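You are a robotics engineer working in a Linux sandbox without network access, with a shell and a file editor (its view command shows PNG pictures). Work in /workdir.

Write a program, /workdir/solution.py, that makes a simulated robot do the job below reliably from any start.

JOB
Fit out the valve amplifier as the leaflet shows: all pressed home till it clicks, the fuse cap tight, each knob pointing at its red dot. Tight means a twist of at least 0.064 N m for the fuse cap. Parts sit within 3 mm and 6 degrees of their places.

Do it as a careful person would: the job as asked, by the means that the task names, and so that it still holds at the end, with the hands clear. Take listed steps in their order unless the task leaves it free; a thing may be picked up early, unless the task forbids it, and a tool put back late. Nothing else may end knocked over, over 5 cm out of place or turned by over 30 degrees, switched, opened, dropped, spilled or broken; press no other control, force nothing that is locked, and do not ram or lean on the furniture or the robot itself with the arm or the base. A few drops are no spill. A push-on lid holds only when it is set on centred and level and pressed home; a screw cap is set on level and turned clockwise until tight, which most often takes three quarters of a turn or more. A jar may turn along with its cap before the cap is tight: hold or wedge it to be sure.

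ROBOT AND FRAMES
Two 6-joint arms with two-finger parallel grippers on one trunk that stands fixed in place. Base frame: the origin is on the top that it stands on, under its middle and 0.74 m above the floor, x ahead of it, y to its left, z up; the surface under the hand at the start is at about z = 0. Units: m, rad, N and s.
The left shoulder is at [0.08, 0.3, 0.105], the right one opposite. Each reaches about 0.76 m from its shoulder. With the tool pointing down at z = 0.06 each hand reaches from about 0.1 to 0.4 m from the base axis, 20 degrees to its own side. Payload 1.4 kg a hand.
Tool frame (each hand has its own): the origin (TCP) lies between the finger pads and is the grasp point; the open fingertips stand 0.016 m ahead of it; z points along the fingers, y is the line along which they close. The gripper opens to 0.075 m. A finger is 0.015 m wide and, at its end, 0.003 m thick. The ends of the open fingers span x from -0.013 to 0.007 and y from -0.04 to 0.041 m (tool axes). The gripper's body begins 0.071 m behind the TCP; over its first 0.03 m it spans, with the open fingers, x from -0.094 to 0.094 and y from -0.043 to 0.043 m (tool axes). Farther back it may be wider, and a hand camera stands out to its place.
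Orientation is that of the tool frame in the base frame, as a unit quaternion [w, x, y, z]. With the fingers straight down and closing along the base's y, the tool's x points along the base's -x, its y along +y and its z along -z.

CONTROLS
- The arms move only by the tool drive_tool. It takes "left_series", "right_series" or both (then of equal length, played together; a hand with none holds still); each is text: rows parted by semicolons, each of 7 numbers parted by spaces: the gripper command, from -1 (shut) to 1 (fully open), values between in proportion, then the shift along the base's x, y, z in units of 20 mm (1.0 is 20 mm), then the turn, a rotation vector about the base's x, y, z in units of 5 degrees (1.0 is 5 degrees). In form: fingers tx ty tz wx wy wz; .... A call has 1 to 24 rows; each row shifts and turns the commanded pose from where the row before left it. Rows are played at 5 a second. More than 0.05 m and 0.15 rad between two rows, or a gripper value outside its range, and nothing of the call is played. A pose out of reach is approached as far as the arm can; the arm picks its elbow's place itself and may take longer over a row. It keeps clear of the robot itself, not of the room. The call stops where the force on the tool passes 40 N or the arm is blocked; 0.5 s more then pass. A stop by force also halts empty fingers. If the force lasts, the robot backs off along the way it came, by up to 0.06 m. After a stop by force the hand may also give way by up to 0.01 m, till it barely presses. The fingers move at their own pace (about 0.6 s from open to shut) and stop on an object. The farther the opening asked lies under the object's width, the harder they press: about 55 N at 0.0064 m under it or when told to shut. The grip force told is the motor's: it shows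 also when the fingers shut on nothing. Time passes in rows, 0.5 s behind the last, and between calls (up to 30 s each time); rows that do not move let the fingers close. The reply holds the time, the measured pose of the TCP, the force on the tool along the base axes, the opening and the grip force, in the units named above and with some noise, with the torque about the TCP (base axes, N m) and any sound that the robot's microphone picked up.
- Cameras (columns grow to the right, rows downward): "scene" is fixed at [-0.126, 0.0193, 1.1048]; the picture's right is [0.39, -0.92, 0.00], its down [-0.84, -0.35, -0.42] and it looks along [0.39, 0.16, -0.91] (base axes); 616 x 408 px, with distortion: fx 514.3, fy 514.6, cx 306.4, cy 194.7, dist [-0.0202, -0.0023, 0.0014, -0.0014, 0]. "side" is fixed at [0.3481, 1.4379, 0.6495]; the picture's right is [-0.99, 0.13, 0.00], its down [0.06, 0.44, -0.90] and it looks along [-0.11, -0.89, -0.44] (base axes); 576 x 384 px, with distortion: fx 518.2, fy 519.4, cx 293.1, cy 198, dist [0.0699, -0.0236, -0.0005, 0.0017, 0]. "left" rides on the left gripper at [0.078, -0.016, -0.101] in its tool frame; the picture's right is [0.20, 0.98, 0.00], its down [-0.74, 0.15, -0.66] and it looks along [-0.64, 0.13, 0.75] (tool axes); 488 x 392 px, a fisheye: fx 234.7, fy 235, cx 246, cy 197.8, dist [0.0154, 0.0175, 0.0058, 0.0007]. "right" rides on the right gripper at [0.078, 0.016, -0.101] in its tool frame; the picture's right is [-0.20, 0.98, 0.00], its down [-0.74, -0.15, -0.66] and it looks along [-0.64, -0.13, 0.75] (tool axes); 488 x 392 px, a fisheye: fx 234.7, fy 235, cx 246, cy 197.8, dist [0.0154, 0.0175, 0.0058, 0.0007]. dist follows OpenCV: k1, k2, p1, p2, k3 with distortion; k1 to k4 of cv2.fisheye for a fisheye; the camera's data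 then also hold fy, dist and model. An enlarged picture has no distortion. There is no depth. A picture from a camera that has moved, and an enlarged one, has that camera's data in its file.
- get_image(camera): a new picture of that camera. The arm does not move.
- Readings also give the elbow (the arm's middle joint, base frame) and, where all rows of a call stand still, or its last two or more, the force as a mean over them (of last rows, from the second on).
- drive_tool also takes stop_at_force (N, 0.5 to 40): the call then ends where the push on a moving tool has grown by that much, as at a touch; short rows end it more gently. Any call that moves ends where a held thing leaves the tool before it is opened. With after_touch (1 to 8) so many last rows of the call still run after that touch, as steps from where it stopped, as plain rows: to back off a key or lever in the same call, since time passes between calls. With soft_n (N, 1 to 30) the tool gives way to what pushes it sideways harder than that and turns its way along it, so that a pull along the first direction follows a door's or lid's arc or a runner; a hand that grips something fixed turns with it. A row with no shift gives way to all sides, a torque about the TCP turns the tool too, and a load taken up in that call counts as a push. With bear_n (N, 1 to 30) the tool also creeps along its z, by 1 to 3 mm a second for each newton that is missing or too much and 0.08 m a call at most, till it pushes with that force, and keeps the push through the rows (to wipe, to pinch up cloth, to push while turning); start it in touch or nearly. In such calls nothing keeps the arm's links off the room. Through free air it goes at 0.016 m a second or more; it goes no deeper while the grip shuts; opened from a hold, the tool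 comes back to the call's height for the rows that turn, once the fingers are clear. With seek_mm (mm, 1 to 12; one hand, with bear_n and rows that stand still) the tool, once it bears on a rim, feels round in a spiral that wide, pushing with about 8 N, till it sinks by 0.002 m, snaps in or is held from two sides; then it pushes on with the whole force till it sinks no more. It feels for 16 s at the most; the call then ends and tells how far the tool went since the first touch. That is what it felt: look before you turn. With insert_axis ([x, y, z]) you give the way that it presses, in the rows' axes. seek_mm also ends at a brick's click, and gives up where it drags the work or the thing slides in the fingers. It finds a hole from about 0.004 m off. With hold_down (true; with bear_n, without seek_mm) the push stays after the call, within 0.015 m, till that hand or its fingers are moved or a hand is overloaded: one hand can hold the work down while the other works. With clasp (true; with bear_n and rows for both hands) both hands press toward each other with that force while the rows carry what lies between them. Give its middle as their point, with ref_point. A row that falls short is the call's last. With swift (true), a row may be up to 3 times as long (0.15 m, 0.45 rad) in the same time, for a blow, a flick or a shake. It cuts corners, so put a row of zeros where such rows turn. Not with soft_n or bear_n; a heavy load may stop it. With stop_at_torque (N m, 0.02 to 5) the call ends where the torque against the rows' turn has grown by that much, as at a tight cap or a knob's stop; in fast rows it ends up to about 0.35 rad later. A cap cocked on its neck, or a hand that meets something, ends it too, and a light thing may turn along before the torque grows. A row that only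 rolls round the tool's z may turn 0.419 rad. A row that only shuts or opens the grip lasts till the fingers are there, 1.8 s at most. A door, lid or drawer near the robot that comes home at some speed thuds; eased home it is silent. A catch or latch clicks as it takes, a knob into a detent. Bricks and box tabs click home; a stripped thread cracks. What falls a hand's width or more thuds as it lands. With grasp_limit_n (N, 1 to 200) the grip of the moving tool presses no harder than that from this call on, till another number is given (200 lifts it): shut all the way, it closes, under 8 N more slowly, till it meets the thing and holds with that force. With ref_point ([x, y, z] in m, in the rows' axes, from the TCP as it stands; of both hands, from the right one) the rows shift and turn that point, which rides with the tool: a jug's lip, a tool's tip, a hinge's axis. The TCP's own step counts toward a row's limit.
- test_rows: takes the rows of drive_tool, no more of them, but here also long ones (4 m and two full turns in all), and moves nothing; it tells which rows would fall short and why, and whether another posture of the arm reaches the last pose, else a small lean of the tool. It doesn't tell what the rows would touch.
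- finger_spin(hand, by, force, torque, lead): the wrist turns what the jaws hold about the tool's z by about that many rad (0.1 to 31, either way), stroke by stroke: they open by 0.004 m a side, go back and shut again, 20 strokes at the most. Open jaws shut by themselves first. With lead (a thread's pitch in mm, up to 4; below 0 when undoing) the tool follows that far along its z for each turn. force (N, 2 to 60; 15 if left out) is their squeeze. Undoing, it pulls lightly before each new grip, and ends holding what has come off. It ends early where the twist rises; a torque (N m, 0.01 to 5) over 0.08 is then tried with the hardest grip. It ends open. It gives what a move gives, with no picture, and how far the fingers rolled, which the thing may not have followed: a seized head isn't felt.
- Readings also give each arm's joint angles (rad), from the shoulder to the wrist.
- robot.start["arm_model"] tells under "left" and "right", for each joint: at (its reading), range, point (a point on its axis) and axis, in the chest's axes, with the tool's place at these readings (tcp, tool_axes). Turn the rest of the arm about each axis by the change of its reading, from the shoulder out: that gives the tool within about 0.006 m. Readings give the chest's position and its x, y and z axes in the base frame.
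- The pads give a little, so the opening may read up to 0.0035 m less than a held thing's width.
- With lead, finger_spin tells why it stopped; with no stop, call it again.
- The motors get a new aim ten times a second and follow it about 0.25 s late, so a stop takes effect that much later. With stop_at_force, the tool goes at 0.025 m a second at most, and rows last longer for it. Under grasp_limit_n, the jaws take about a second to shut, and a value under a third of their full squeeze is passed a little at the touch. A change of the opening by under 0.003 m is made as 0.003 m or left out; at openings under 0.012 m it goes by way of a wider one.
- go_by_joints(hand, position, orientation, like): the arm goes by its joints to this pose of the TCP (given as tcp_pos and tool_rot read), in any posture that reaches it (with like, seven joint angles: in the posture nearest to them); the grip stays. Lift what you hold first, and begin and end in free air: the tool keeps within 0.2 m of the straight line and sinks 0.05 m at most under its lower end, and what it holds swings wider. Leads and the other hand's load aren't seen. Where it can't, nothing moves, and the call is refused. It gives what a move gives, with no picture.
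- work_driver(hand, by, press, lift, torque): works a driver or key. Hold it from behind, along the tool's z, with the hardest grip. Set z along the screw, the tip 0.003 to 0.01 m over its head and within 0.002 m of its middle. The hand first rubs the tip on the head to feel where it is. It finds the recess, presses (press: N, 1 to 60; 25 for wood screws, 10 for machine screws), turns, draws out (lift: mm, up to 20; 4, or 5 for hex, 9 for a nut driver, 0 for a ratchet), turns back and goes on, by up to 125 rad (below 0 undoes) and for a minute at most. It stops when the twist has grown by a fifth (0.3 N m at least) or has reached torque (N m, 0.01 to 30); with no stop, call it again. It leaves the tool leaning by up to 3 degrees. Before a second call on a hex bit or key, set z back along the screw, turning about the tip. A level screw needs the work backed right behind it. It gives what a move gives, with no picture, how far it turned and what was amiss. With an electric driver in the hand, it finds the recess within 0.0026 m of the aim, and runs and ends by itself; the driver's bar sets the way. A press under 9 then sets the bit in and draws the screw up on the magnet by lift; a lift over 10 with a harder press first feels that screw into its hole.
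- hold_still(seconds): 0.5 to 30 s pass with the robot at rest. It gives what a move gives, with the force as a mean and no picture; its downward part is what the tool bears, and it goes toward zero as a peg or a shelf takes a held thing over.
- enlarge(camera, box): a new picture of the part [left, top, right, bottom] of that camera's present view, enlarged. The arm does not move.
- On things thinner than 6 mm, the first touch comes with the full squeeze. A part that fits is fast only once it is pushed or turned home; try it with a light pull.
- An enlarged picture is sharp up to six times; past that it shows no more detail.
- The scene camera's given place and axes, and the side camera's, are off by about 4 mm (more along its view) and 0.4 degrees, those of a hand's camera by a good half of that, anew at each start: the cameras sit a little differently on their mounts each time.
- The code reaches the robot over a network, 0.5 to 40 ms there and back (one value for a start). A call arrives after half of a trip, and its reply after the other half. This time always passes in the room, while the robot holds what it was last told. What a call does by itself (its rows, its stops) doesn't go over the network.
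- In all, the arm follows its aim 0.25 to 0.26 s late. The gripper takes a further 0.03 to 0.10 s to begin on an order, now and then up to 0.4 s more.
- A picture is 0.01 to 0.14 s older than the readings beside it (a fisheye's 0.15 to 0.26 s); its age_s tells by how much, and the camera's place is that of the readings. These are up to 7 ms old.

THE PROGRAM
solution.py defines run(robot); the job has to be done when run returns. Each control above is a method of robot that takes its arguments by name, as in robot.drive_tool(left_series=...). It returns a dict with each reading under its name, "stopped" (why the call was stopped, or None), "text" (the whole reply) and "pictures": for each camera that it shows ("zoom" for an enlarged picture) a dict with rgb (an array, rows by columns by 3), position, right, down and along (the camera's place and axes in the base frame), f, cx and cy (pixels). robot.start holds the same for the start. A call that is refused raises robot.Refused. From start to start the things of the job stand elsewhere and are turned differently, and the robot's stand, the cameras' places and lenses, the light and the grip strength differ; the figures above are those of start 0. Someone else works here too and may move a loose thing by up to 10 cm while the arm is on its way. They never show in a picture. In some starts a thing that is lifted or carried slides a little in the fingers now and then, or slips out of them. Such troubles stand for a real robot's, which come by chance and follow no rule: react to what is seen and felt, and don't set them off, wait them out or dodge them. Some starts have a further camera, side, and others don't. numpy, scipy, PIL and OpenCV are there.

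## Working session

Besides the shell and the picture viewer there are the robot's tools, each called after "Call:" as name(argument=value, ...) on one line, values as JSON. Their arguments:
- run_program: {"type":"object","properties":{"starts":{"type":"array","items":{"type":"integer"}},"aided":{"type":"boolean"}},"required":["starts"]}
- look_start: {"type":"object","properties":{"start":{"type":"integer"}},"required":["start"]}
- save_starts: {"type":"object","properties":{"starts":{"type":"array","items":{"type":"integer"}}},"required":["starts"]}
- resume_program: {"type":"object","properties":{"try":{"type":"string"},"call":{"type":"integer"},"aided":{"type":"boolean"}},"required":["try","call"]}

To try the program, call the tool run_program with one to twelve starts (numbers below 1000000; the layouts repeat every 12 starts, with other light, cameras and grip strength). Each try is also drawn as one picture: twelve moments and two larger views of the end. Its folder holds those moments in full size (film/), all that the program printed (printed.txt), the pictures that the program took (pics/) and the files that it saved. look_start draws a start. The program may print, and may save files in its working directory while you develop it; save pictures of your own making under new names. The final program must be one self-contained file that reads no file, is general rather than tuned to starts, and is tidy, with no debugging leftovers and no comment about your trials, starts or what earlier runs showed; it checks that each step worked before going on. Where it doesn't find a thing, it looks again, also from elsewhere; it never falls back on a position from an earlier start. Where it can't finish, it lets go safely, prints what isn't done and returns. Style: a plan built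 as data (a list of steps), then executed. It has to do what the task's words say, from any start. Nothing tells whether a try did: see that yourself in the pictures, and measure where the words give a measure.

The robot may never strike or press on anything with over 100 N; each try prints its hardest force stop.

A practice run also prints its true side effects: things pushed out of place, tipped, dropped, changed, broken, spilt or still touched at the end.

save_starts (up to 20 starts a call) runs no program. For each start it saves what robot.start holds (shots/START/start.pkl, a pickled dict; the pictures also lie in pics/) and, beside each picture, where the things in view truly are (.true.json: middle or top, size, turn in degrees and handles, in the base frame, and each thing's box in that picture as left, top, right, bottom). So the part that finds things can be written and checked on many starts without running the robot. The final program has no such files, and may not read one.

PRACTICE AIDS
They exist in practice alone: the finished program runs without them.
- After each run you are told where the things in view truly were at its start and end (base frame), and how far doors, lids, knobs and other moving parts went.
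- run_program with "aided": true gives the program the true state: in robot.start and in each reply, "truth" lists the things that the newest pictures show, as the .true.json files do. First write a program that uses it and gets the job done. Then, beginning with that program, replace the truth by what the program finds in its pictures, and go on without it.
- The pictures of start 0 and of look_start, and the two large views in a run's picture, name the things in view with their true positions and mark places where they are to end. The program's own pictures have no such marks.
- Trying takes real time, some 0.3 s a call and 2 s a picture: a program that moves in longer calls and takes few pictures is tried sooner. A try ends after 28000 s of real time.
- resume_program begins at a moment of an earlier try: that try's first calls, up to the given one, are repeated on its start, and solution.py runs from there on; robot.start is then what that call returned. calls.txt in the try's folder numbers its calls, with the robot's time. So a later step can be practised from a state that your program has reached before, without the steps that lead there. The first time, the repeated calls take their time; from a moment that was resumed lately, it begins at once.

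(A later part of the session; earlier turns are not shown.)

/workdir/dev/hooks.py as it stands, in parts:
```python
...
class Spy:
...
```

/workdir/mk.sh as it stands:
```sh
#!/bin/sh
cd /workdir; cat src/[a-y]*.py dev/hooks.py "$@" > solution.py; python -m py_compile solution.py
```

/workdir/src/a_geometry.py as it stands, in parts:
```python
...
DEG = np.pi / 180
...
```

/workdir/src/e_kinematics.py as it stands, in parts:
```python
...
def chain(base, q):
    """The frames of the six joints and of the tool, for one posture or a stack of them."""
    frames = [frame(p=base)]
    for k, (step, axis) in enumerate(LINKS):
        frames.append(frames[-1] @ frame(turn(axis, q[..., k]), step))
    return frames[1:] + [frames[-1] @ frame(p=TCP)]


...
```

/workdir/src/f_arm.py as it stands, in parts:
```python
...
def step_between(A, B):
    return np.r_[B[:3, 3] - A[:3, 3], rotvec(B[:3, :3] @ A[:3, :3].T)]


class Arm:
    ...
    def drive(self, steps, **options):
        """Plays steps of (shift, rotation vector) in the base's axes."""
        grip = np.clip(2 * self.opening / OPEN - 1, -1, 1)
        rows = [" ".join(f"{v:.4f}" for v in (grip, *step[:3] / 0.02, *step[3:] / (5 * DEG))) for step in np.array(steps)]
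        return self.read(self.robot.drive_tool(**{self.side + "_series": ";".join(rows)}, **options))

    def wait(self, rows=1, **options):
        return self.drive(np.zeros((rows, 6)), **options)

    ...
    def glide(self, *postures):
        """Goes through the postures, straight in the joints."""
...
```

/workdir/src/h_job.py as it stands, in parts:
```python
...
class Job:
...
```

```bash
cd /workdir && for s in 2 0 7; do echo "#### $s"; sed -n '/== volume/,/== fuse cap/p' runs/014_start$s/printed.txt | cut -c1-130 | head -64; done
```

```text
#### 2
== volume knob left 3.91 lean 10.0 call 21
   width 0.022
   in hand [-0.3 -0.  -1.8] [0.1 0.5 0.8]
    part vs seat hover [ 0.5  0.1 14.5] tilt [-0.3  0.1] yaw 0.2 0.63
     truth pointer knob [-39.4 -51.8  83. ] tilt 1 yaw 1 [0.074, 0.092]
  f 1: call 79 [ 0.5 -0.  14.3] tilt [-0.3  0.1] yaw 0.1 F [0.05, 0.14, -0.3] w 0.022
  f 2: call 80 [ 0.9 -0.7 13.8] tilt [-0.2  0.1] yaw 0.1 F [-0.61, 0.05, 0.22] w 0.022
  f 3: call 81 [-0.3 -2.5 11.8] tilt [-0.   0.4] yaw 0.1 F [0.57, 0.06, 0.24] w 0.022
  f 3: call 82 [ 0.2 -2.2 11.3] tilt [-0.   0.4] yaw 0.1 F [0.04, 0.2, 3.84] w 0.022
  f 4: call 83 [ 0.4 -2.5 11.1] tilt [0.1 0.4] yaw 0.1 F [0.5, -0.04, 4.1] w 0.022
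  f 6: call 84 [ 0.  -2.2 11.1] tilt [-0.   0.2] yaw 0.2 F [0.47, 0.0, 6.05] w 0.022
  f 8: call 85 [ 0.1 -2.3 11. ] tilt [0.1 0.5] yaw 0.2 F [-0.88, 0.46, 6.42] w 0.022
  f 10: call 86 [ 0.1 -2.5 10.9] tilt [0.1 0.5] yaw 0.2 F [-0.53, 0.5, 8.33] w 0.022
  f 12: call 87 [ 0.2 -2.6 10.7] tilt [0.2 0.3] yaw 0.1 F [-0.37, 0.36, 11.05] w 0.022
  f 14: call 88 [-0.3 -2.3 10.8] tilt [0.1 0.5] yaw 0.2 F [-0.64, 0.15, 13.88] w 0.022
  f 16: call 89 [ 0.  -2.7 10.6] tilt [0.1 0.5] yaw 0.2 F [0.17, 0.09, 13.81] w 0.0218
  f 18: call 90 [-0.2 -2.5 10.4] tilt [0.2 0.5] yaw -0.0 F [-0.11, -0.31, 16.74] w 0.0216
  f 20: call 91 [ 0.2 -3.  10. ] tilt [0.1 0.6] yaw -0.1 F [-0.34, 0.9, 18.58] w 0.0216
  f 22: call 92 [-0.4 -2.7  9.8] tilt [0.1 0.6] yaw 0.1 F [-0.49, -0.05, 21.33] w 0.0216
  f 24: call 93 [-0.1 -3.2  9.4] tilt [0.1 0.7] yaw 0.1 F [-0.31, 0.65, 21.91] w 0.0216
  f 26: call 94 [-0.9 -3.4  7.9] tilt [0.3 1. ] yaw -0.0 F [-0.91, -0.19, 23.61] w 0.0216
  f 26: call 95 [-1.6 -4.3  6.9] tilt [0.4 1.2] yaw -0.0 F [-0.42, 0.12, 25.25] w 0.0216
  f 28: call 96 [-1.7 -4.4  5.7] tilt [0.6 1.4] yaw 0.0 F [-0.31, -0.06, 27.36] w 0.0216
  f 28: call 97 [-1.6 -4.5  5.6] tilt [0.4 1.2] yaw -0.0 F [-0.79, 0.22, 28.28] w 0.0216
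  f 30: call 98 [-1.2 -4.9  5.4] tilt [0.3 1. ] yaw -0.0 F [-0.61, 0.98, 29.38] w 0.0216
    part vs seat pressed [-0.2 -1.8 11.2] tilt [-1.8 -1.8] yaw 2.4 0.6
     truth pointer knob [-41.  -54.1  80. ] tilt 3 yaw 5 [0.07, 0.089]
  f 19.2: call 102 [ 1.5 -0.  15. ] tilt [-0.5 -0.2] yaw 0.6 F [-0.75, 1.15, 21.37] w 0.0216
  f 9.6: call 103 [ 0.9  0.3 15.3] tilt [-0.  -0.2] yaw 0.1 F [-0.95, 0.9, 8.59] w 0.0213
  f 0: call 104 [ 0.9  0.3 15.7] tilt [ 0.1 -0.1] yaw 0.1 F [0.35, 0.28, -0.15] w 0.0213
  f 0: call 105 [ 0.7  0.5 15.6] tilt [ 0.1 -0.1] yaw 0.2 F [0.23, -0.22, 0.12] w 0.0213
    part vs seat eased [-0.4 -2.  11.6] tilt [0.5 0.6] yaw 1.3 0.62
     truth pointer knob [-40.1 -53.9  80. ] tilt 0 yaw 3 [0.071, 0.089]
== fuse right 4.3 lean 0.0 call 114
   width 0.0051
   in hand [-0.4  0.  -0.5] [ 0.8  0.3 -0.2]
    part vs seat hover [ 0.1  1.4 23.9] tilt [ 0.5 -0. ] yaw 59.7 0.62
     truth ceramic fuse [ 99.9 -10.5  96. ] tilt 1 yaw 60 [0.08, 0.112]
  f 1: call 165 [ 0.5  0.1 24.5] tilt [0.3 0.1] yaw 59.6 F [0.13, -0.39, -0.18] w 0.0051
  f 2: call 166 [ 1.3 -0.3 23.7] tilt [-0.   0.5] yaw 59.6 F [-0.18, -0.33, -0.21] w 0.0051
  f 3: call 167 [ 2.3 -1.4 20.4] tilt [-0.4  0.8] yaw 59.5 F [-0.26, -0.14, 0.21] w 0.0051
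  f 3: call 168 [ 1.8 -1.4 20.1] tilt [-0.2  0.7] yaw 59.6 F [-0.39, 0.65, 3.81] w 0.0051
  f 4: call 169 [ 2.  -1.3 20. ] tilt [-0.2  0.5] yaw 59.6 F [-0.45, -0.25, 2.9] w 0.0051
  f 6: call 170 [ 2.1 -1.4 19.5] tilt [-0.1  0.6] yaw 59.5 F [0.26, 0.8, 6.01] w 0.0051
  f 8: call 171 [ 2.4 -1.6 19.2] tilt [-0.2  0.5] yaw 59.4 F [-0.37, -0.47, 6.58] w 0.0051
  f 10: call 172 [ 2.3 -1.8 19.1] tilt [-0.2  0.5] yaw 59.5 F [-0.26, 0.19, 9.0] w 0.0051
    part vs seat pressed [ 2.1 -1.1 20.4] tilt [-0.4  0.5] yaw 59.5 0.56
     truth ceramic fuse [102.3 -13.2  93. ] tilt 1 yaw 60 [0.077, 0.109]
  f 7.199999999999999: call 176 [ 2.1 -0.7 20.7] tilt [-0.2  0.5] yaw 59.4 F [0.5, 0.91, 7.3] w 0.0051
  f 3.5999999999999996: call 177 [ 1.9 -0.1 21.3] tilt [-0.2  0.4] yaw 59.4 F [-0.06, 0.11, 3.11] w 0.0051
  f 0: call 178 [ 1.5  0.1 21.7] tilt [0.  0.3] yaw 59.4 F [0.55, 1.04, 0.28] w 0.0051
  f 0: call 179 [ 1.1  0.1 22.4] tilt [0.  0.1] yaw 59.5 F [0.09, -0.09, -0.38] w 0.0051
    part vs seat eased [ 1.2 -0.3 21.2] tilt [-0.1  0.2] yaw 59.5 0.63
     truth ceramic fuse [101.2 -12.3  94. ] tilt 1 yaw 60 [0.078, 0.11]
     truth ceramic fuse [100.  -11.5  75. ] tilt 0 yaw 41 [0.059, 0.091]
== fuse cap right 3.32 lean 0.0 call 188
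#### 0
== volume knob left 3.7 lean 0.0 call 21
   width 0.0233
   in hand [-0.1  0.5 -0.7] [-0.5  0.1 -0.1]
    part vs seat hover [-0.2 -0.1 13.7] tilt [0.  0.2] yaw -0.1 0.66
     truth pointer knob [-40.7 -52.4  82. ] tilt 0 yaw 0 [0.073, 0.091]
  f 1: call 74 [ 0.2 -0.2 12.9] tilt [0.  0.1] yaw -0.3 F [0.48, 0.36, 0.0] w 0.0233
  f 2: call 75 [ 0.1  0.3 10.9] tilt [ 0.1 -0. ] yaw -0.2 F [-0.05, 0.13, -0.16] w 0.0233
  f 2: call 76 [-0.1  0.7  9.8] tilt [ 0.1 -0. ] yaw -0.2 F [0.11, -0.17, 0.28] w 0.0233
  f 3: call 77 [0.1 0.9 7.5] tilt [ 0.1 -0.2] yaw -0.2 F [-0.06, -0.24, -0.16] w 0.0233
  f 3: call 78 [0.2 0.7 5.9] tilt [ 0.1 -0.2] yaw -0.2 F [-0.13, -0.17, 0.77] w 0.0233
  f 3: call 79 [-0.1  0.8  4.2] tilt [ 0.1 -0.3] yaw -0.3 F [-0.04, 0.26, 0.03] w 0.0233
  f 3: call 80 [0.3 0.7 2.8] tilt [ 0.1 -0.3] yaw -0.3 F [-0.16, 0.24, 0.4] w 0.0233
  f 3: call 81 [-0.2  0.7  1.1] tilt [ 0.1 -0.2] yaw -0.3 F [-0.39, 0.12, 0.35] w 0.0233
  f 3: call 82 [0.1 0.9 0.1] tilt [ 0.1 -0.3] yaw -0.3 F [0.31, 0.06, 1.82] w 0.0233
  f 4: call 83 [0.5 0.9 0. ] tilt [ 0.1 -0.3] yaw -0.4 F [0.53, 0.13, 2.94] w 0.0233
  f 6: call 84 [-0.   0.9 -0.2] tilt [ 0.1 -0.3] yaw -0.3 F [0.1, 0.17, 6.12] w 0.0233
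  f 8: call 85 [ 0.1  0.9 -0.4] tilt [ 0.1 -0.3] yaw -0.3 F [-0.27, 0.42, 7.62] w 0.0233
  f 10: call 86 [-0.2  0.7 -0.4] tilt [ 0.1 -0.3] yaw -0.2 F [0.05, -0.17, 9.85] w 0.0233
  f 12: call 87 [ 0.   0.7 -0.5] tilt [ 0.1 -0.2] yaw -0.3 F [0.41, 0.02, 12.15] w 0.0233
   !88 drive_tool ['heard: snap']
  f 14: call 88 [-0.2  0.5 -1.5] tilt [ 0.1 -0.2] yaw -0.3 F [0.92, 0.63, 13.22] w 0.0233
    part vs seat pressed [-0.1  0.4 -0.6] tilt [ 0.2 -0. ] yaw -0.1 0.65
     truth pointer knob [-40.7 -52.4  68. ] tilt 0 yaw 0 [0.059, 0.077]
  f 8.4: call 92 [-0.2  0.4 -0.4] tilt [ 0.1 -0. ] yaw -0.1 F [0.34, 0.2, 8.26] w 0.0233
  f 4.2: call 93 [-0.   0.4 -0.3] tilt [ 0.2 -0.1] yaw -0.1 F [0.59, 0.37, 4.88] w 0.0233
  f 0: call 94 [ 0.3  0.3 -0.1] tilt [0.2 0.1] yaw -0.3 F [-0.59, 0.03, -0.39] w 0.0233
  f 0: call 95 [ 0.7  0.2 -0.1] tilt [0.2 0.1] yaw -0.3 F [0.85, 1.27, 0.41] w 0.0233
    part vs seat eased [-0.1  0.4 -0.6] tilt [0.2 0.2] yaw -0.2 0.64
     truth pointer knob [-40.7 -52.4  68. ] tilt 0 yaw 0 [0.059, 0.077]
     truth pointer knob [-40.7 -52.4  68. ] tilt 0 yaw 0 [0.059, 0.077]
== fuse left 4.59 lean 0.0 call 104
   width 0.0054
   in hand [0.3 0.1 1.3] [ 0.2 -1.4 -0.4]
    part vs seat hover [-1.4  2.  23.1] tilt [-1.  1.] yaw -30.4 0.56
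     truth ceramic fuse [100.2 -12.3  96. ] tilt 1 yaw -30 [0.08, 0.112]
  f 1: call 156 [-0.5 -1.8 20.1] tilt [0.3 0.9] yaw -30.0 F [-0.38, 0.66, 0.14] w 0.0054
  f 2: call 157 [-0.5 -1.7 19.8] tilt [0.  0.5] yaw -30.1 F [-0.41, 0.23, 3.2] w 0.0054
  f 3: call 158 [-0.5 -1.8 19.6] tilt [0.1 0.6] yaw -30.1 F [-0.32, -0.05, 4.39] w 0.0054
  f 4: call 159 [-0.8 -1.8 19.5] tilt [0.1 0.6] yaw -29.9 F [0.13, -0.56, 6.34] w 0.0054
  f 6: call 160 [-0.2 -2.5 19.2] tilt [0.2 0.7] yaw -30.3 F [-0.36, 0.05, 6.89] w 0.0054
  f 8: call 161 [-0.3 -2.6 18.9] tilt [0.2 0.7] yaw -30.2 F [0.1, -0.31, 10.04] w 0.0054
  f 10: call 162 [-0.5 -2.5 18.8] tilt [0.3 0.7] yaw -30.3 F [-0.55, -0.16, 12.05] w 0.0054
    part vs seat pressed [ 0.6 -3.2 20.5] tilt [ 1.3 -0.3] yaw -30.2 0.5
     truth ceramic fuse [100.9 -15.4  93. ] tilt 3 yaw -30 [0.077, 0.109]
  f 7.199999999999999: call 166 [ 0.3 -2.6 20.8] tilt [0.2 0.5] yaw -30.5 F [-0.73, -1.07, 9.4] w 0.0054
  f 3.5999999999999996: call 167 [-0.  -2.2 21.2] tilt [0.4 0.4] yaw -30.5 F [-0.58, -0.57, 4.36] w 0.0054
  f 0: call 168 [-0.4  0.3 21.7] tilt [0.2 0.1] yaw -30.3 F [-0.03, 0.07, 0.64] w 0.0054
  f 0: call 169 [-0.4  0.1 21.7] tilt [0.2 0.1] yaw -30.3 F [0.07, -0.17, 0.33] w 0.0054
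    part vs seat eased [ 0.3 -1.2 20.7] tilt [0.1 0.6] yaw -30.5 0.51
     truth ceramic fuse [100.1 -13.3  93. ] tilt 1 yaw -30 [0.077, 0.109]
     truth ceramic fuse [100.2 -12.3  75. ] tilt 0 yaw -28 [0.059, 0.091]
== fuse cap left 4.0 lean 20.0 call 178
#### 7
== volume knob right 3.78 lean 0.0 call 21
   width 0.023
   in hand [ 0.2 -0.1 -0.5] [-0.7 -0.   0. ]
    part vs seat hover [ 0.7  0.2 15.3] tilt [-0.3 -0.3] yaw 0.1 0.62
     truth pointer knob [-39.7 -52.5  84. ] tilt 1 yaw 0 [0.075, 0.093]
  f 1: call 75 [-1.   0.5 11.2] tilt [ 0.8 -0.3] yaw 0.2 F [-0.47, -1.1, -0.74] w 0.023
  f 2: call 76 [-0.8  0.7 10.9] tilt [ 0.7 -0. ] yaw -0.3 F [0.3, 1.1, 4.78] w 0.023
  f 3: call 77 [-1.   0.3 10.7] tilt [ 0.6 -0.2] yaw -0.2 F [-0.49, -0.65, 4.48] w 0.023
  f 4: call 78 [-0.8  1.1 10.5] tilt [ 0.4 -0.2] yaw -0.1 F [-0.25, -0.43, 4.87] w 0.023
  f 6: call 79 [-1.1  0.9 10.2] tilt [ 0.6 -0.3] yaw -0.1 F [-0.6, -0.55, 6.33] w 0.023
  f 8: call 80 [-1.2  1.2 10.3] tilt [ 0.6 -0.4] yaw -0.1 F [-0.66, -0.52, 9.02] w 0.023
  f 10: call 81 [-1.4  1.4 10.1] tilt [ 0.4 -0.4] yaw 0.0 F [-0.48, -1.15, 10.22] w 0.023
  f 12: call 82 [-1.   2.   9.6] tilt [ 0.3 -0.4] yaw -0.2 F [-0.03, 0.06, 12.47] w 0.023
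  f 14: call 83 [-1.   2.1  9.4] tilt [ 0.4 -0.5] yaw -0.1 F [0.2, 0.05, 15.43] w 0.023
  f 16: call 84 [-1.4  1.9  9.1] tilt [ 0.6 -0.6] yaw 0.0 F [-0.23, -0.82, 16.67] w 0.023
  f 18: call 85 [-1.4  2.3  9. ] tilt [ 0.6 -0.6] yaw 0.0 F [-0.48, -0.49, 18.69] w 0.023
  f 20: call 86 [-1.5  2.3  8.8] tilt [ 0.6 -0.7] yaw -0.2 F [-0.46, -0.48, 20.33] w 0.023
  f 22: call 87 [-2.   3.2  7.8] tilt [ 0.8 -0.8] yaw -0.1 F [0.06, -0.83, 22.1] w 0.023
  f 24: call 88 [-2.8  3.6  6.6] tilt [ 1.  -0.8] yaw -0.2 F [-1.09, -1.53, 24.59] w 0.023
  f 24: call 89 [-2.8  3.6  6.3] tilt [ 0.8 -0.9] yaw -0.2 F [-0.45, -0.92, 24.6] w 0.023
  f 26: call 90 [-3.4  3.4  3.4] tilt [ 1.3 -1. ] yaw -0.2 F [-0.21, -1.04, 25.45] w 0.023
  f 26: call 91 [-3.3  3.4  3. ] tilt [ 1.3 -1. ] yaw -0.2 F [-0.42, -0.61, 27.0] w 0.023
  f 28: call 92 [-3.5  3.7  2.5] tilt [ 1.2 -1.3] yaw -0.3 F [-0.72, -1.52, 28.36] w 0.023
  f 30: call 93 [-3.6  4.3  2.1] tilt [ 1.  -1.2] yaw -0.2 F [-0.87, -1.98, 30.11] w 0.023
    part vs seat pressed [-0.9  0.4  8.9] tilt [ 0.3 -1.1] yaw -0.4 0.62
     truth pointer knob [-41.7 -52.9  80. ] tilt 1 yaw -1 [0.071, 0.089]
  f 19.2: call 97 [ 1.3 -0.5 15.1] tilt [-0.3  0.1] yaw -0.2 F [0.32, -1.34, 20.93] w 0.023
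  f 9.6: call 98 [ 1.6 -1.3 16.2] tilt [0.  0.3] yaw -0.2 F [-0.01, -0.55, 10.19] w 0.023
  f 0: call 99 [ 1.2 -3.  17.1] tilt [0.1 0.5] yaw -0.2 F [-0.02, 0.45, 0.4] w 0.023
  f 0: call 100 [ 0.4 -2.9 17. ] tilt [0.4 0.4] yaw -0.2 F [-0.49, -0.44, -0.04] w 0.023
    part vs seat eased [-2.   0.1 11.3] tilt [0.8 0. ] yaw -0.1 0.62
     truth pointer knob [-41.9 -51.9  80. ] tilt 1 yaw 0 [0.071, 0.089]
     truth pointer knob [-56.6 -65.   67. ] tilt 90 yaw -91 [0.051, 0.083]
== fuse right 5.3 lean 30.0 call 109
   width 0.005
   in hand [0.1 1.1 0.2] [ 2.1 -0.  -0.1]
    part vs seat hover [-0.2  0.3 22.6] tilt [ 0.7 -0.1] yaw -89.9 0.62
     truth ceramic fuse [ 99.2 -12.3  95. ] tilt 3 yaw -91 [0.079, 0.111]
  f 1: call 165 [-1.8  0.3 20.4] tilt [ 0.6 -0. ] yaw -90.1 F [0.11, 0.56, 0.44] w 0.005
  f 2: call 166 [-1.9  0.7 20. ] tilt [ 0.8 -0.3] yaw -90.0 F [-0.72, -0.76, 1.21] w 0.005
  f 3: call 167 [-2.   0.7 19.8] tilt [ 0.4 -0.3] yaw -90.1 F [1.24, 1.7, 3.58] w 0.005
  f 4: call 168 [-2.1  0.8 19.6] tilt [ 0.5 -0.2] yaw -90.0 F [0.75, 1.74, 4.83] w 0.005
  f 6: call 169 [-2.3  0.6 19. ] tilt [ 0.6 -0.3] yaw -90.2 F [-0.57, -1.25, 4.62] w 0.005
  f 8: call 170 [-2.4  0.9 18.5] tilt [ 0.4 -0.2] yaw -90.1 F [-0.07, -0.15, 7.55] w 0.005
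  f 10: call 171 [-2.8  1.1 18.2] tilt [ 0.6 -0.2] yaw -90.1 F [-0.29, -0.33, 9.92] w 0.005
    part vs seat pressed [-1.3  0.4 20.3] tilt [-0.5 -0.4] yaw -90.2 0.59
     truth ceramic fuse [ 98.2 -12.5  93. ] tilt 2 yaw -91 [0.077, 0.109]
  f 7.199999999999999: call 175 [-1.   1.1 20.3] tilt [ 0.4 -0.6] yaw -90.1 F [-0.69, -1.56, 6.02] w 0.005
  f 3.5999999999999996: call 176 [-0.7  1.  21.2] tilt [ 0.3 -0.6] yaw -90.1 F [0.73, 1.31, 4.39] w 0.005
  f 0: call 177 [ 0.3  0.3 22.7] tilt [ 0.2 -0.2] yaw -90.0 F [-0.51, -1.27, -0.7] w 0.005
  f 0: call 178 [-0.2 -0.3 22.1] tilt [-0.  -0.2] yaw -90.1 F [0.29, 1.36, 0.57] w 0.005
    part vs seat eased [-1.2 -0.7 20.4] tilt [ 0.5 -0.2] yaw -90.2 0.6
     truth ceramic fuse [ 98.4 -13.5  93. ] tilt 3 yaw -91 [0.077, 0.109]
Traceback (most recent call last):
  File "solution.py", line 1203, in run
    arm.slide(above(arm.tool,job.clear_top(part.kind)))
    ~~~~~~~~~^^^^^^^^^^^^^^^^^^^^^^^^^^^^^^^^^^^^^^^^^^
  File "solution.py", line 771, in slide
    raise Failure("a pose is out of reach")
<run_path>.Failure: a pose is out of reach
```

```bash
cd /workdir && cat dev/x3.py; ls runs/013_start2; head -50 runs/013_start2/printed.txt | cut -c1-200
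```

```text
def run(robot):
    global SPY
    SPY=Spy(robot); job=Job(SPY); D={}
    for a in job.arms:
        a.glide(np.r_[a.q[0],0,1.45,1.45,0,0]); a.glide(np.array([a.sign*1.5,0.1,1.45,1.3,0.1,0.3]))
        q0=a.q.copy(); cmd=a.reading; R=[]
        for d in list(np.r_[0.4:1.7:0.4,1.2:-1.7:-0.4,-1.2:1.7:0.4])+[-2,2,0,4,3,-4,-3]:
            new=chain(a.base,q0+d*DEG)[-1]; s=np.r_[new[:3,3]-cmd[:3,3],rotvec(new[:3,:3]@cmd[:3,:3].T)]; cmd=new
            n=int(norm(s[:3])/0.012)+1
            a.drive([s/n]*n); q1=a.q.copy(); a.wait(1); R.append(np.r_[d,(q1-q0)/DEG,(a.q-q1)/DEG])
        D[a.side]=np.array(R)
    pickle.dump(D,open('D.pkl','wb'))
D.pkl
calls.txt
film
film.png
pics
printed.txt
solution.py
```

```bash
cd /workdir && cat > dev/x5.py <<'E'
def run(robot):
    global SPY
    SPY=Spy(robot); job=Job(SPY); D={}
    for a in job.arms:
        s=a.side
        a.glide(np.r_[a.q[0],0,1.45,1.45,0,0]); a.glide(np.array([a.sign*1.5,0.0,1.7,1.35,0.05,0.3]))
        q0=a.q.copy(); p0=a.reading.copy(); R=[]; cmd=a.reading
        def rec(tag,r):
            R.append((tag,r['time'],step_between(p0,a.reading),(a.q-q0)/DEG,r[s+'_joint angles'],r[s+'_contact_force'],r[s+'_tcp_pos'],r[s+'_tool_rot']))
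        for k in range(12): rec('wait',a.wait(1 if k<8 else 20))
        dq=np.zeros(6)
        for j,size in ((0,0.08),(1,0.08),(2,0.08),(3,0.15),(4,0.15)):
            for d in [1]*8+[-1]*10:
                dq[j]+=d*size*DEG
                new=chain(a.base,q0+dq)[-1]; st=step_between(cmd,new); cmd=new
                rec(f'q{j+1} {dq[j]/DEG:.2f}',a.drive([st,0*st]))
        D[s]=R
    pickle.dump(D,open('D.pkl','wb'))
E
./mk.sh dev/x5.py
```

```text
(no output)
```

Call:
run_program(starts=[2,7])

```text
start 2: the program ran to its end; ended at 229 s after 208 calls; force stops 0; side effects: none; picture: runs/015_start2/film.png
truly, at the start (base frame, m): valve amplifier chassis middle [0.302, 0.084, 0.057], turned -99.0 degrees; ceramic fuse middle [0.241, -0.215, 0.024], turned -96.0 degrees; output valve middle [0.185, 0.385, 0.052], turned -90.0 degrees; output valve middle [0.305, 0.385, 0.052], turned -90.0 degrees; rectifier valve middle [0.245, 0.315, 0.056], turned -90.0 degrees; preamp valve middle [0.18, 0.315, 0.042], turned -90.0 degrees; valve shield middle [0.308, -0.164, 0.052], turned -96.0 degrees; preamp valve middle [0.31, 0.315, 0.042], turned -90.0 degrees; valve shield middle [0.297, -0.279, 0.052], turned -96.0 degrees; pointer knob middle [0.185, -0.151, 0.029], turned -96.0 degrees; pointer knob middle [0.179, -0.209, 0.029], turned -96.0 degrees; pointer knob middle [0.173, -0.267, 0.029], turned -96.0 degrees; fuse cap middle [0.235, -0.273, 0.033], turned -96.0 degrees; pilot lens middle [0.247, -0.158, 0.029], turned -96.0 degrees; valve block middle [0.245, 0.35, 0.01], turned -90.0 degrees; red band t-shirt middle [0.377, -0.473, 0.037], its own corners (two of the hem, then the upper outer ends) [[0.436, -0.447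, 0.001], [0.386, -0.494, 0.001], [0.272, -0.461, 0.006], [0.351, -0.432, 0.001]], the middle of its top edge [0.365, -0.459, 0.076], 16% lying open
truly, at the end (base frame, m): valve amplifier chassis middle [0.302, 0.084, 0.057], turned -99.0 degrees; ceramic fuse middle [0.241, -0.215, 0.024], turned -96.0 degrees; output valve middle [0.185, 0.385, 0.052], turned -90.0 degrees; output valve middle [0.305, 0.385, 0.052], turned -90.0 degrees; rectifier valve middle [0.245, 0.315, 0.056], turned -90.0 degrees; preamp valve middle [0.18, 0.315, 0.042], turned -90.0 degrees; valve shield middle [0.308, -0.164, 0.052], turned -96.0 degrees; preamp valve middle [0.31, 0.315, 0.042], turned -90.0 degrees; valve shield middle [0.297, -0.279, 0.052], turned -96.0 degrees; pointer knob middle [0.185, -0.151, 0.029], turned -96.0 degrees; pointer knob middle [0.179, -0.209, 0.029], turned -96.0 degrees; pointer knob middle [0.173, -0.267, 0.029], turned -96.0 degrees; fuse cap middle [0.235, -0.273, 0.033], turned -96.0 degrees; pilot lens middle [0.247, -0.158, 0.029], turned -96.0 degrees; valve block middle [0.245, 0.35, 0.01], turned -90.0 degrees; red band t-shirt middle [0.377, -0.473, 0.037], its own corners (two of the hem, then the upper outer ends) [[0.436, -0.447, 0.001], [0.386, -0.494, 0.001], [0.272, -0.461, 0.006], [0.351, -0.432, 0.001]], the middle of its top edge [0.365, -0.459, 0.076], 16% lying open

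start 7: the program ran to its end; ended at 227 s after 208 calls; force stops 0; side effects: none; picture: runs/015_start7/film.png
truly, at the start (base frame, m): valve amplifier chassis middle [0.24, 0.085, 0.057], turned 79.0 degrees; ceramic fuse middle [0.283, -0.254, 0.024], turned -87.0 degrees; output valve middle [0.161, 0.449, 0.015], turned 72.0 degrees; output valve middle [0.305, 0.385, 0.052], turned -90.0 degrees; rectifier valve middle [0.245, 0.315, 0.056], turned -90.0 degrees; preamp valve middle [0.18, 0.315, 0.042], turned -90.0 degrees; valve shield middle [0.342, -0.193, 0.052], turned -87.0 degrees; preamp valve middle [0.31, 0.315, 0.042], turned -90.0 degrees; valve shield middle [0.347, -0.309, 0.052], turned -87.0 degrees; pointer knob middle [0.218, -0.2, 0.029], turned -87.0 degrees; pointer knob middle [0.221, -0.258, 0.029], turned -87.0 degrees; pointer knob middle [0.224, -0.315, 0.029], turned -87.0 degrees; fuse cap middle [0.286, -0.312, 0.033], turned -87.0 degrees; pilot lens middle [0.28, -0.197, 0.029], turned -87.0 degrees; amplifier parts board middle [0.283, -0.254, 0.01], turned -87.0 degrees; valve block middle [0.245, 0.35, 0.01], turned -90.0 degrees
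truly, at the end (base frame, m): valve amplifier chassis middle [0.24, 0.085, 0.057], turned 79.0 degrees; output valve middle [0.161, 0.449, 0.015], turned 72.0 degrees; output valve middle [0.305, 0.385, 0.052], turned -90.0 degrees; rectifier valve middle [0.245, 0.315, 0.056], turned -90.0 degrees; preamp valve middle [0.18, 0.315, 0.042], turned -90.0 degrees; valve shield middle [0.342, -0.193, 0.052], turned -87.0 degrees; preamp valve middle [0.31, 0.315, 0.042], turned -90.0 degrees; valve shield middle [0.347, -0.309, 0.052], turned -87.0 degrees; pointer knob middle [0.218, -0.2, 0.029], turned -87.0 degrees; pointer knob middle [0.221, -0.258, 0.029], turned -87.0 degrees; pointer knob middle [0.224, -0.315, 0.029], turned -87.0 degrees; fuse cap middle [0.286, -0.312, 0.033], turned -87.0 degrees; pilot lens middle [0.28, -0.197, 0.029], turned -87.0 degrees; valve block middle [0.245, 0.35, 0.01], turned -90.0 degrees; red band t-shirt middle [0.377, -0.473, 0.037], its own corners (two of the hem, then the upper outer ends) [[0.436, -0.447, 0.001], [0.386, -0.494, 0.001], [0.272, -0.461, 0.006], [0.351, -0.432, 0.001]], the middle of its top edge [0.365, -0.459, 0.076], 16% lying open; blue shorts middle [0.414, 0.647, 0.031], its own corners (two of the hem, then the upper outer ends) [[0.381, 0.594, 0.001], [0.481, 0.555, 0.001], [0.483, 0.731, 0.001], [0.352, 0.674, 0.002]], the middle of its top edge [0.329, 0.732, 0.001], 20% lying open
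```

```bash
cd /workdir && python - <<'E'
import pickle,numpy as np
np.set_printoptions(precision=2,suppress=True,linewidth=200)
for st,side in ((2,'left'),(7,'right')):
    D=pickle.load(open(f'runs/015_start{st}/D.pkl','rb'))
    print(st,side)
    for k,(tag,t,d,dq,ja,F,p,r) in enumerate(D[side]):
        if st==7 and k>48: break
        print(tag.ljust(9),f'{t:6.1f}',d[:3]*1000,np.degrees(np.array(ja)-D[side][0][4])[[0,1,3,4,5,6]])
print(ja,p,r)
E
```

```text
2 left
wait         5.9 [ 0.1  0.1 -0.1] [0. 0. 0. 0. 0. 0.]
wait         6.6 [ 0.1  0.1 -0.1] [0. 0. 0. 0. 0. 0.]
wait         7.4 [ 0.1  0.1 -0.1] [0. 0. 0. 0. 0. 0.]
wait         8.1 [ 0.1  0.1 -0.1] [0. 0. 0. 0. 0. 0.]
wait         8.9 [ 0.1  0.1 -0.1] [0. 0. 0. 0. 0. 0.]
wait         9.6 [ 0.   0.1 -0.1] [0. 0. 0. 0. 0. 0.]
wait        10.4 [ 0.   0.1 -0.1] [0. 0. 0. 0. 0. 0.]
wait        11.1 [ 0.1  0.1 -0.1] [ 0.    0.    0.    0.    0.   -0.06]
wait        15.7 [ 0.   0.1 -0.2] [ 0.    0.    0.    0.    0.   -0.06]
wait        20.2 [ 0.   0.  -0.2] [ 0.    0.11  0.    0.    0.   -0.06]
wait        24.8 [ 0.   0.  -0.3] [ 0.    0.11  0.    0.    0.   -0.06]
wait        29.3 [ 0.   0.  -0.3] [ 0.    0.11  0.    0.    0.   -0.06]
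q1 0.08     30.2 [ 0.   0.  -0.3] [ 0.    0.11  0.    0.    0.   -0.06]
q1 0.16     31.2 [-0.9  0.6 -1.6] [-0.29  0.29  0.11 -0.23 -0.23  0.  ]
q1 0.24     32.1 [-0.9  0.6 -1.6] [-0.29  0.29  0.11 -0.23 -0.23 -0.06]
q1 0.32     33.1 [-0.9  0.6 -1.6] [-0.29  0.29  0.11 -0.23 -0.23 -0.06]
q1 0.40     34.0 [-1.5  0.5 -2.1] [-0.4   0.29  0.11 -0.23 -0.23 -0.06]
q1 0.48     35.0 [-1.5  0.5 -2.1] [-0.4   0.29  0.11 -0.23 -0.23 -0.06]
q1 0.56     35.9 [-1.6  0.5 -2.1] [-0.46  0.29  0.23 -0.23 -0.23 -0.06]
q1 0.64     36.9 [-1.7  0.4 -2.1] [-0.46  0.29  0.11 -0.23 -0.11  0.11]
q1 0.56     37.8 [-1.8  0.5 -2. ] [-0.46  0.29  0.11 -0.23 -0.11  0.  ]
q1 0.48     38.8 [-1.8  0.5 -2. ] [-0.46  0.29  0.11 -0.23 -0.11  0.  ]
q1 0.40     39.7 [-1.   0.4 -2. ] [-0.29  0.29  0.11 -0.23 -0.11  0.23]
q1 0.32     40.6 [-0.7  0.7 -2.2] [-0.29  0.4   0.11 -0.29 -0.11  0.34]
q1 0.24     41.6 [-0.4  0.6 -2.1] [-0.17  0.4   0.11 -0.29 -0.11  0.34]
q1 0.16     42.5 [ 0.   0.9 -2.1] [-0.06  0.4   0.11 -0.29 -0.11  0.11]
q1 0.08     43.5 [ 0.   0.9 -2.1] [-0.06  0.4   0.11 -0.29 -0.11  0.11]
q1 0.00     44.4 [ 0.2  1.3 -2.2] [-0.06  0.4   0.11 -0.4  -0.11  0.11]
q1 -0.08    45.4 [ 1.   0.8 -2.3] [ 0.11  0.4   0.23 -0.4  -0.11  0.23]
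q1 -0.16    46.3 [ 1.   0.8 -2.3] [ 0.11  0.4   0.23 -0.4  -0.11  0.23]
q2 0.08     47.3 [ 1.   0.8 -2.4] [ 0.11  0.4   0.23 -0.4  -0.11  0.23]
q2 0.16     48.2 [ 1.   0.8 -2.4] [ 0.11  0.4   0.23 -0.4  -0.11  0.23]
q2 0.24     49.2 [ 1.   0.8 -2.4] [ 0.11  0.4   0.23 -0.4  -0.11  0.23]
q2 0.32     50.1 [ 1.1  1.2 -4.4] [ 0.23  0.97  0.11 -0.23 -0.11  0.23]
q2 0.40     51.1 [ 1.   1.1 -4.4] [ 0.11  0.97  0.11 -0.23 -0.11  0.23]
q2 0.48     52.0 [ 1.   1.1 -4.4] [ 0.11  0.97  0.11 -0.23 -0.11  0.23]
q2 0.56     53.0 [ 1.   1.1 -4.4] [ 0.11  0.97  0.11 -0.23 -0.11  0.23]
q2 0.64     53.9 [ 1.   1.1 -4.4] [ 0.11  0.97  0.11 -0.23 -0.11  0.23]
q2 0.56     54.8 [ 1.   1.1 -4.4] [ 0.11  0.97  0.11 -0.23 -0.11  0.23]
q2 0.48     55.8 [ 1.   1.1 -4.4] [ 0.11  0.97  0.11 -0.23 -0.11  0.23]
q2 0.40     56.7 [ 1.2  1.  -4.4] [ 0.23  0.97  0.11 -0.23 -0.11  0.34]
q2 0.32     57.7 [ 1.5  0.6 -4.5] [ 0.23  0.97  0.11 -0.11 -0.11  0.34]
q2 0.24     58.6 [ 1.5  0.6 -4.5] [ 0.23  0.97  0.11 -0.11 -0.11  0.34]
q2 0.16     59.6 [ 1.5  0.6 -4.5] [ 0.23  0.97  0.11 -0.11 -0.11  0.34]
q2 0.08     60.5 [ 1.7  1.  -3.6] [ 0.23  0.69  0.11 -0.29 -0.11  0.34]
q2 0.00     61.5 [ 1.7  1.  -3.5] [ 0.23  0.69  0.11 -0.29 -0.11  0.34]
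q2 -0.08    62.4 [ 1.7  1.  -3.5] [ 0.23  0.69  0.11 -0.29 -0.11  0.34]
q2 -0.16    63.4 [ 1.6  0.6 -2.7] [ 0.23  0.57  0.11 -0.23 -0.11  0.34]
q3 0.08     64.3 [ 1.6  0.6 -2.7] [ 0.23  0.57  0.11 -0.23 -0.11  0.34]
q3 0.16     65.2 [ 1.6  0.1 -3.1] [ 0.23  0.4   0.34 -0.29 -0.11  0.34]
q3 0.24     66.2 [ 1.6  0.1 -3.2] [ 0.23  0.4   0.34 -0.29 -0.11  0.34]
q3 0.32     67.1 [ 1.7  0.1 -3.2] [ 0.34  0.4   0.34 -0.29 -0.11  0.34]
q3 0.40     68.1 [ 1.2 -0.7 -3.5] [ 0.23  0.29  0.52 -0.29 -0.11  0.34]
q3 0.48     69.0 [ 1.2 -0.7 -3.5] [ 0.23  0.29  0.52 -0.29 -0.11  0.34]
q3 0.56     70.0 [ 0.9 -1.6 -4. ] [ 0.11  0.17  0.74 -0.29 -0.11  0.34]
q3 0.64     70.9 [ 1.2 -2.  -4.4] [ 0.23  0.17  0.8  -0.29 -0.11  0.34]
q3 0.56     71.9 [ 1.1 -2.  -4.4] [ 0.23  0.17  0.8  -0.29 -0.11  0.34]
q3 0.48     72.8 [ 1.2 -2.4 -3.9] [ 0.23  0.17  0.8  -0.23 -0.11  0.34]
q3 0.40     73.8 [ 1.3 -1.3 -3. ] [ 0.23  0.17  0.63 -0.23 -0.11  0.34]
q3 0.32     74.7 [ 1.3 -1.3 -2.9] [ 0.23  0.17  0.63 -0.23 -0.11  0.34]
q3 0.24     75.7 [ 1.5 -1.  -2.3] [ 0.34  0.17  0.34 -0.11 -0.11  0.34]
q3 0.16     76.6 [ 1.5 -1.  -2.3] [ 0.34  0.17  0.34 -0.11 -0.11  0.34]
q3 0.08     77.6 [ 1.4  0.1 -1.4] [ 0.23  0.46 -0.17  0.11 -0.11  0.34]
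q3 0.00     78.5 [ 1.3  0.1 -1.5] [ 0.23  0.57 -0.17  0.17 -0.11  0.34]
q3 -0.08    79.5 [ 1.3  0.1 -1.5] [ 0.23  0.46 -0.17  0.17 -0.11  0.34]
q3 -0.16    80.4 [ 1.6  0.7 -1.4] [ 0.34  0.17  0.11 -0.29 -0.11  0.4 ]
q4 0.15     81.3 [ 1.7  0.4 -1.3] [ 0.34  0.17  0.11 -0.23 -0.11  0.4 ]
q4 0.30     82.3 [ 1.7  0.1 -1.5] [ 0.34  0.17  0.23 -0.23 -0.11  0.4 ]
q4 0.45     83.2 [ 1.8 -1.2 -0.9] [ 0.23  0.29  0.    0.29 -0.29  0.4 ]
q4 0.60     84.2 [ 1.7 -1.2 -0.9] [ 0.23  0.29  0.    0.29 -0.29  0.23]
q4 0.75     85.1 [ 1.6 -1.2 -0.9] [ 0.23  0.29  0.    0.29 -0.29  0.23]
q4 0.90     86.1 [ 1.3 -2.1 -0.9] [0.34 0.29 0.   0.52 0.11 0.34]
q4 1.05     87.0 [ 1.3 -3.  -0.8] [ 0.23  0.29  0.    0.69 -0.23  0.34]
q4 1.20     88.0 [ 1.6 -3.  -0.8] [ 0.23  0.29  0.    0.69 -0.23  0.34]
q4 1.05     88.9 [ 1.6 -3.  -0.8] [ 0.23  0.29  0.    0.69 -0.23  0.34]
q4 0.90     89.9 [ 1.5 -2.7 -1.1] [ 0.23  0.29  0.    0.69 -0.23  0.34]
q4 0.75     90.8 [ 1.5 -2.7 -1.1] [ 0.23  0.29  0.    0.69 -0.23  0.34]
q4 0.60     91.8 [ 1.  -1.1 -1. ] [ 0.34  0.4  -0.06  0.4   0.11  0.4 ]
q4 0.45     92.7 [ 1.  -1.1 -1. ] [ 0.34  0.4  -0.06  0.4   0.11  0.4 ]
q4 0.30     93.6 [ 1.1 -1.  -1.1] [ 0.34  0.4  -0.06  0.4   0.11  0.4 ]
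q4 0.15     94.6 [ 0.9 -0.1 -1.5] [ 0.23  0.29  0.11 -0.11  0.11  0.4 ]
q4 -0.00    95.5 [ 0.8  0.1 -1.5] [ 0.23  0.29  0.11 -0.11  0.11  0.4 ]
q4 -0.15    96.5 [ 0.8  0.1 -1.5] [ 0.23  0.29  0.11 -0.11  0.11  0.4 ]
q4 -0.30    97.4 [ 1.5  1.1 -0.7] [ 0.34  0.4  -0.17 -0.11  0.11  0.4 ]
q5 0.15     98.4 [ 1.7  1.7 -0.9] [ 0.34  0.4  -0.17 -0.23 -0.23 -0.06]
q5 0.30     99.3 [ 1.7  1.7 -0.9] [ 0.34  0.4  -0.17 -0.23 -0.23 -0.06]
q5 0.45    100.3 [ 1.8  1.7 -0.9] [ 0.34  0.4  -0.17 -0.23 -0.23 -0.06]
q5 0.60    101.2 [ 2.5  2.3 -0.8] [ 0.34  0.4  -0.17 -0.4  -0.52 -0.06]
q5 0.75    102.2 [ 2.5  2.3 -0.8] [ 0.34  0.4  -0.17 -0.4  -0.52 -0.06]
q5 0.90    103.1 [ 4.   2.1 -0.8] [ 0.34  0.4  -0.17 -0.29 -1.03 -0.06]
q5 1.05    104.0 [ 4.   2.1 -0.8] [ 0.34  0.4  -0.17 -0.29 -1.03 -0.06]
q5 1.20    105.0 [ 4.   2.1 -0.8] [ 0.34  0.4  -0.17 -0.29 -1.03 -0.06]
q5 1.05    105.9 [ 4.   2.1 -0.8] [ 0.34  0.4  -0.17 -0.29 -1.03 -0.06]
q5 0.90    106.9 [ 3.4  2.3 -0.9] [ 0.11  0.4  -0.17 -0.29 -1.03 -0.17]
q5 0.75    107.8 [ 3.4  2.3 -0.9] [ 0.11  0.4  -0.17 -0.29 -1.03 -0.17]
q5 0.60    108.8 [ 2.9  2.3 -0.8] [ 0.    0.4  -0.17 -0.29 -1.03 -0.29]
q5 0.45    109.7 [ 2.9  2.3 -0.9] [ 0.    0.4  -0.17 -0.29 -1.03 -0.29]
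q5 0.30    110.7 [ 2.3  2.3 -0.8] [ 0.23  0.4  -0.17 -0.29 -0.29  0.4 ]
q5 0.15    111.6 [ 2.3  2.3 -0.8] [ 0.23  0.4  -0.17 -0.29 -0.29  0.4 ]
q5 -0.00   112.6 [ 2.3  2.3 -0.8] [ 0.23  0.4  -0.17 -0.29 -0.29  0.4 ]
q5 -0.15   113.5 [ 2.3  2.3 -0.8] [ 0.23  0.4  -0.17 -0.29 -0.29  0.4 ]
q5 -0.30   114.5 [ 1.1  2.4 -1.5] [ 0.4   0.4  -0.06 -0.52  0.29  0.34]
7 right
wait       119.3 [ 0.  -0.1 -0.5] [0. 0. 0. 0. 0. 0.]
wait       120.1 [ 0.  -0.1 -0.5] [0. 0. 0. 0. 0. 0.]
wait       120.8 [ 0.  -0.1 -0.5] [0. 0. 0. 0. 0. 0.]
wait       121.5 [ 0.  -0.1 -0.5] [0. 0. 0. 0. 0. 0.]
wait       122.3 [ 0.  -0.1 -0.5] [0. 0. 0. 0. 0. 0.]
wait       123.0 [ 0.  -0.1 -0.5] [0. 0. 0. 0. 0. 0.]
wait       123.7 [ 0.  -0.1 -0.5] [0. 0. 0. 0. 0. 0.]
wait       124.5 [-0.1 -0.1 -0.5] [0. 0. 0. 0. 0. 0.]
wait       129.0 [-0.1 -0.2 -0.4] [0. 0. 0. 0. 0. 0.]
wait       133.5 [-0.1 -0.2 -0.4] [ 0.    0.   -0.11  0.    0.    0.  ]
wait       138.1 [-0.1 -0.3 -0.4] [ 0.    0.   -0.11  0.    0.    0.  ]
wait       142.6 [-0.1 -0.3 -0.4] [ 0.    0.   -0.11  0.    0.    0.  ]
q1 0.08    143.6 [-0.1 -0.3 -0.4] [ 0.    0.   -0.11  0.    0.    0.  ]
q1 0.16    144.5 [-0.1 -0.3 -0.4] [ 0.    0.   -0.11  0.    0.    0.  ]
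q1 0.24    145.4 [ 0.5 -0.1 -0.4] [ 0.11  0.   -0.11  0.06  0.    0.17]
q1 0.32    146.3 [ 0.5 -0.1 -0.4] [ 0.11  0.   -0.11  0.06  0.    0.17]
q1 0.40    147.3 [ 1.7 -0.2 -0.3] [ 0.4   0.   -0.11  0.06  0.    0.4 ]
q1 0.48    148.2 [ 1.8 -0.2 -0.3] [ 0.4   0.   -0.11  0.06  0.    0.4 ]
q1 0.56    149.2 [ 2.  -0.1 -0.3] [ 0.4   0.   -0.11  0.    0.    0.06]
q1 0.64    150.1 [ 2.  -0.1 -0.3] [ 0.4   0.   -0.11  0.    0.    0.06]
q1 0.56    151.0 [ 2.  -0.1 -0.3] [ 0.52  0.   -0.11  0.    0.    0.06]
q1 0.48    152.0 [ 1.8 -0.2 -0.3] [ 0.4   0.   -0.11  0.    0.    0.06]
q1 0.40    152.9 [ 1.2  0.1 -0.4] [ 0.29  0.   -0.11  0.    0.   -0.11]
q1 0.32    153.8 [ 1.2  0.1 -0.5] [ 0.29  0.   -0.11  0.    0.   -0.11]
q1 0.24    154.8 [ 1.   0.  -0.4] [ 0.17  0.   -0.11  0.    0.    0.29]
q1 0.16    155.7 [ 1.   0.  -0.5] [ 0.17  0.   -0.11  0.    0.    0.29]
q1 0.08    156.6 [-0.2 -0.3 -0.4] [ 0.    0.   -0.11  0.    0.    0.17]
q1 0.00    157.6 [-0.2 -0.3 -0.3] [ 0.    0.   -0.11  0.    0.    0.17]
q1 -0.08   158.5 [-0.8 -0.5 -0.3] [-0.23  0.   -0.11  0.    0.    0.  ]
q1 -0.16   159.4 [-1.  -0.5 -0.3] [-0.23 -0.11 -0.11  0.    0.    0.  ]
q2 0.08    160.4 [-1.  -0.4 -0.3] [-0.23 -0.11 -0.11  0.    0.    0.  ]
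q2 0.16    161.3 [-1.3  0.  -1.1] [-0.29 -0.11  0.06 -0.11  0.    0.  ]
q2 0.24    162.2 [-1.4  0.2 -1.5] [-0.29  0.46 -0.34  0.4   0.    0.  ]
q2 0.32    163.2 [-1.   0.3 -1.4] [-0.23  0.46 -0.34  0.4   0.    0.  ]
q2 0.40    164.1 [-1.1 -0.1 -1.5] [-0.23  0.46 -0.34  0.29  0.    0.  ]
q2 0.48    165.1 [-1.1 -0.1 -1.5] [-0.23  0.46 -0.34  0.29  0.    0.  ]
q2 0.56    166.0 [-1.1 -0.1 -1.5] [-0.23  0.46 -0.34  0.29  0.    0.  ]
q2 0.64    166.9 [-1.1 -0.1 -1.5] [-0.23  0.46 -0.34  0.29  0.    0.  ]
q2 0.56    167.9 [-1.1 -0.1 -1.5] [-0.23  0.46 -0.34  0.29  0.    0.  ]
q2 0.48    168.8 [-1.1 -0.1 -1.5] [-0.23  0.46 -0.34  0.29  0.    0.  ]
q2 0.40    169.7 [-1.1 -0.1 -1.5] [-0.23  0.46 -0.34  0.29  0.    0.  ]
q2 0.32    170.7 [-0.9  0.1 -1.5] [-0.23  0.46 -0.34  0.4   0.    0.06]
q2 0.24    171.6 [-0.9  0.1 -1.5] [-0.23  0.46 -0.34  0.4   0.    0.06]
q2 0.16    172.5 [-0.9  0.1 -1.5] [-0.23  0.46 -0.34  0.4   0.    0.06]
q2 0.08    173.5 [-1.2  0.4 -0.7] [-0.23  0.17 -0.23  0.29  0.11  0.06]
q2 0.00    174.4 [-1.2  0.4 -0.7] [-0.23  0.17 -0.23  0.29  0.11  0.06]
q2 -0.08   175.3 [-1.2  0.4 -0.7] [-0.23  0.17 -0.23  0.29  0.11  0.06]
q2 -0.16   176.3 [-1.   0.5 -0.7] [-0.11  0.17 -0.23  0.4   0.11  0.06]
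q3 0.08    177.2 [-1.   0.5 -0.7] [-0.11  0.17 -0.23  0.4   0.11  0.06]
[-1.508, 0.005, 0.0, 1.7, 1.351, 1.62, 0.291] [0.08, -0.5501, 0.1525] [0.021, 0.783, 0.62, -0.045]
```

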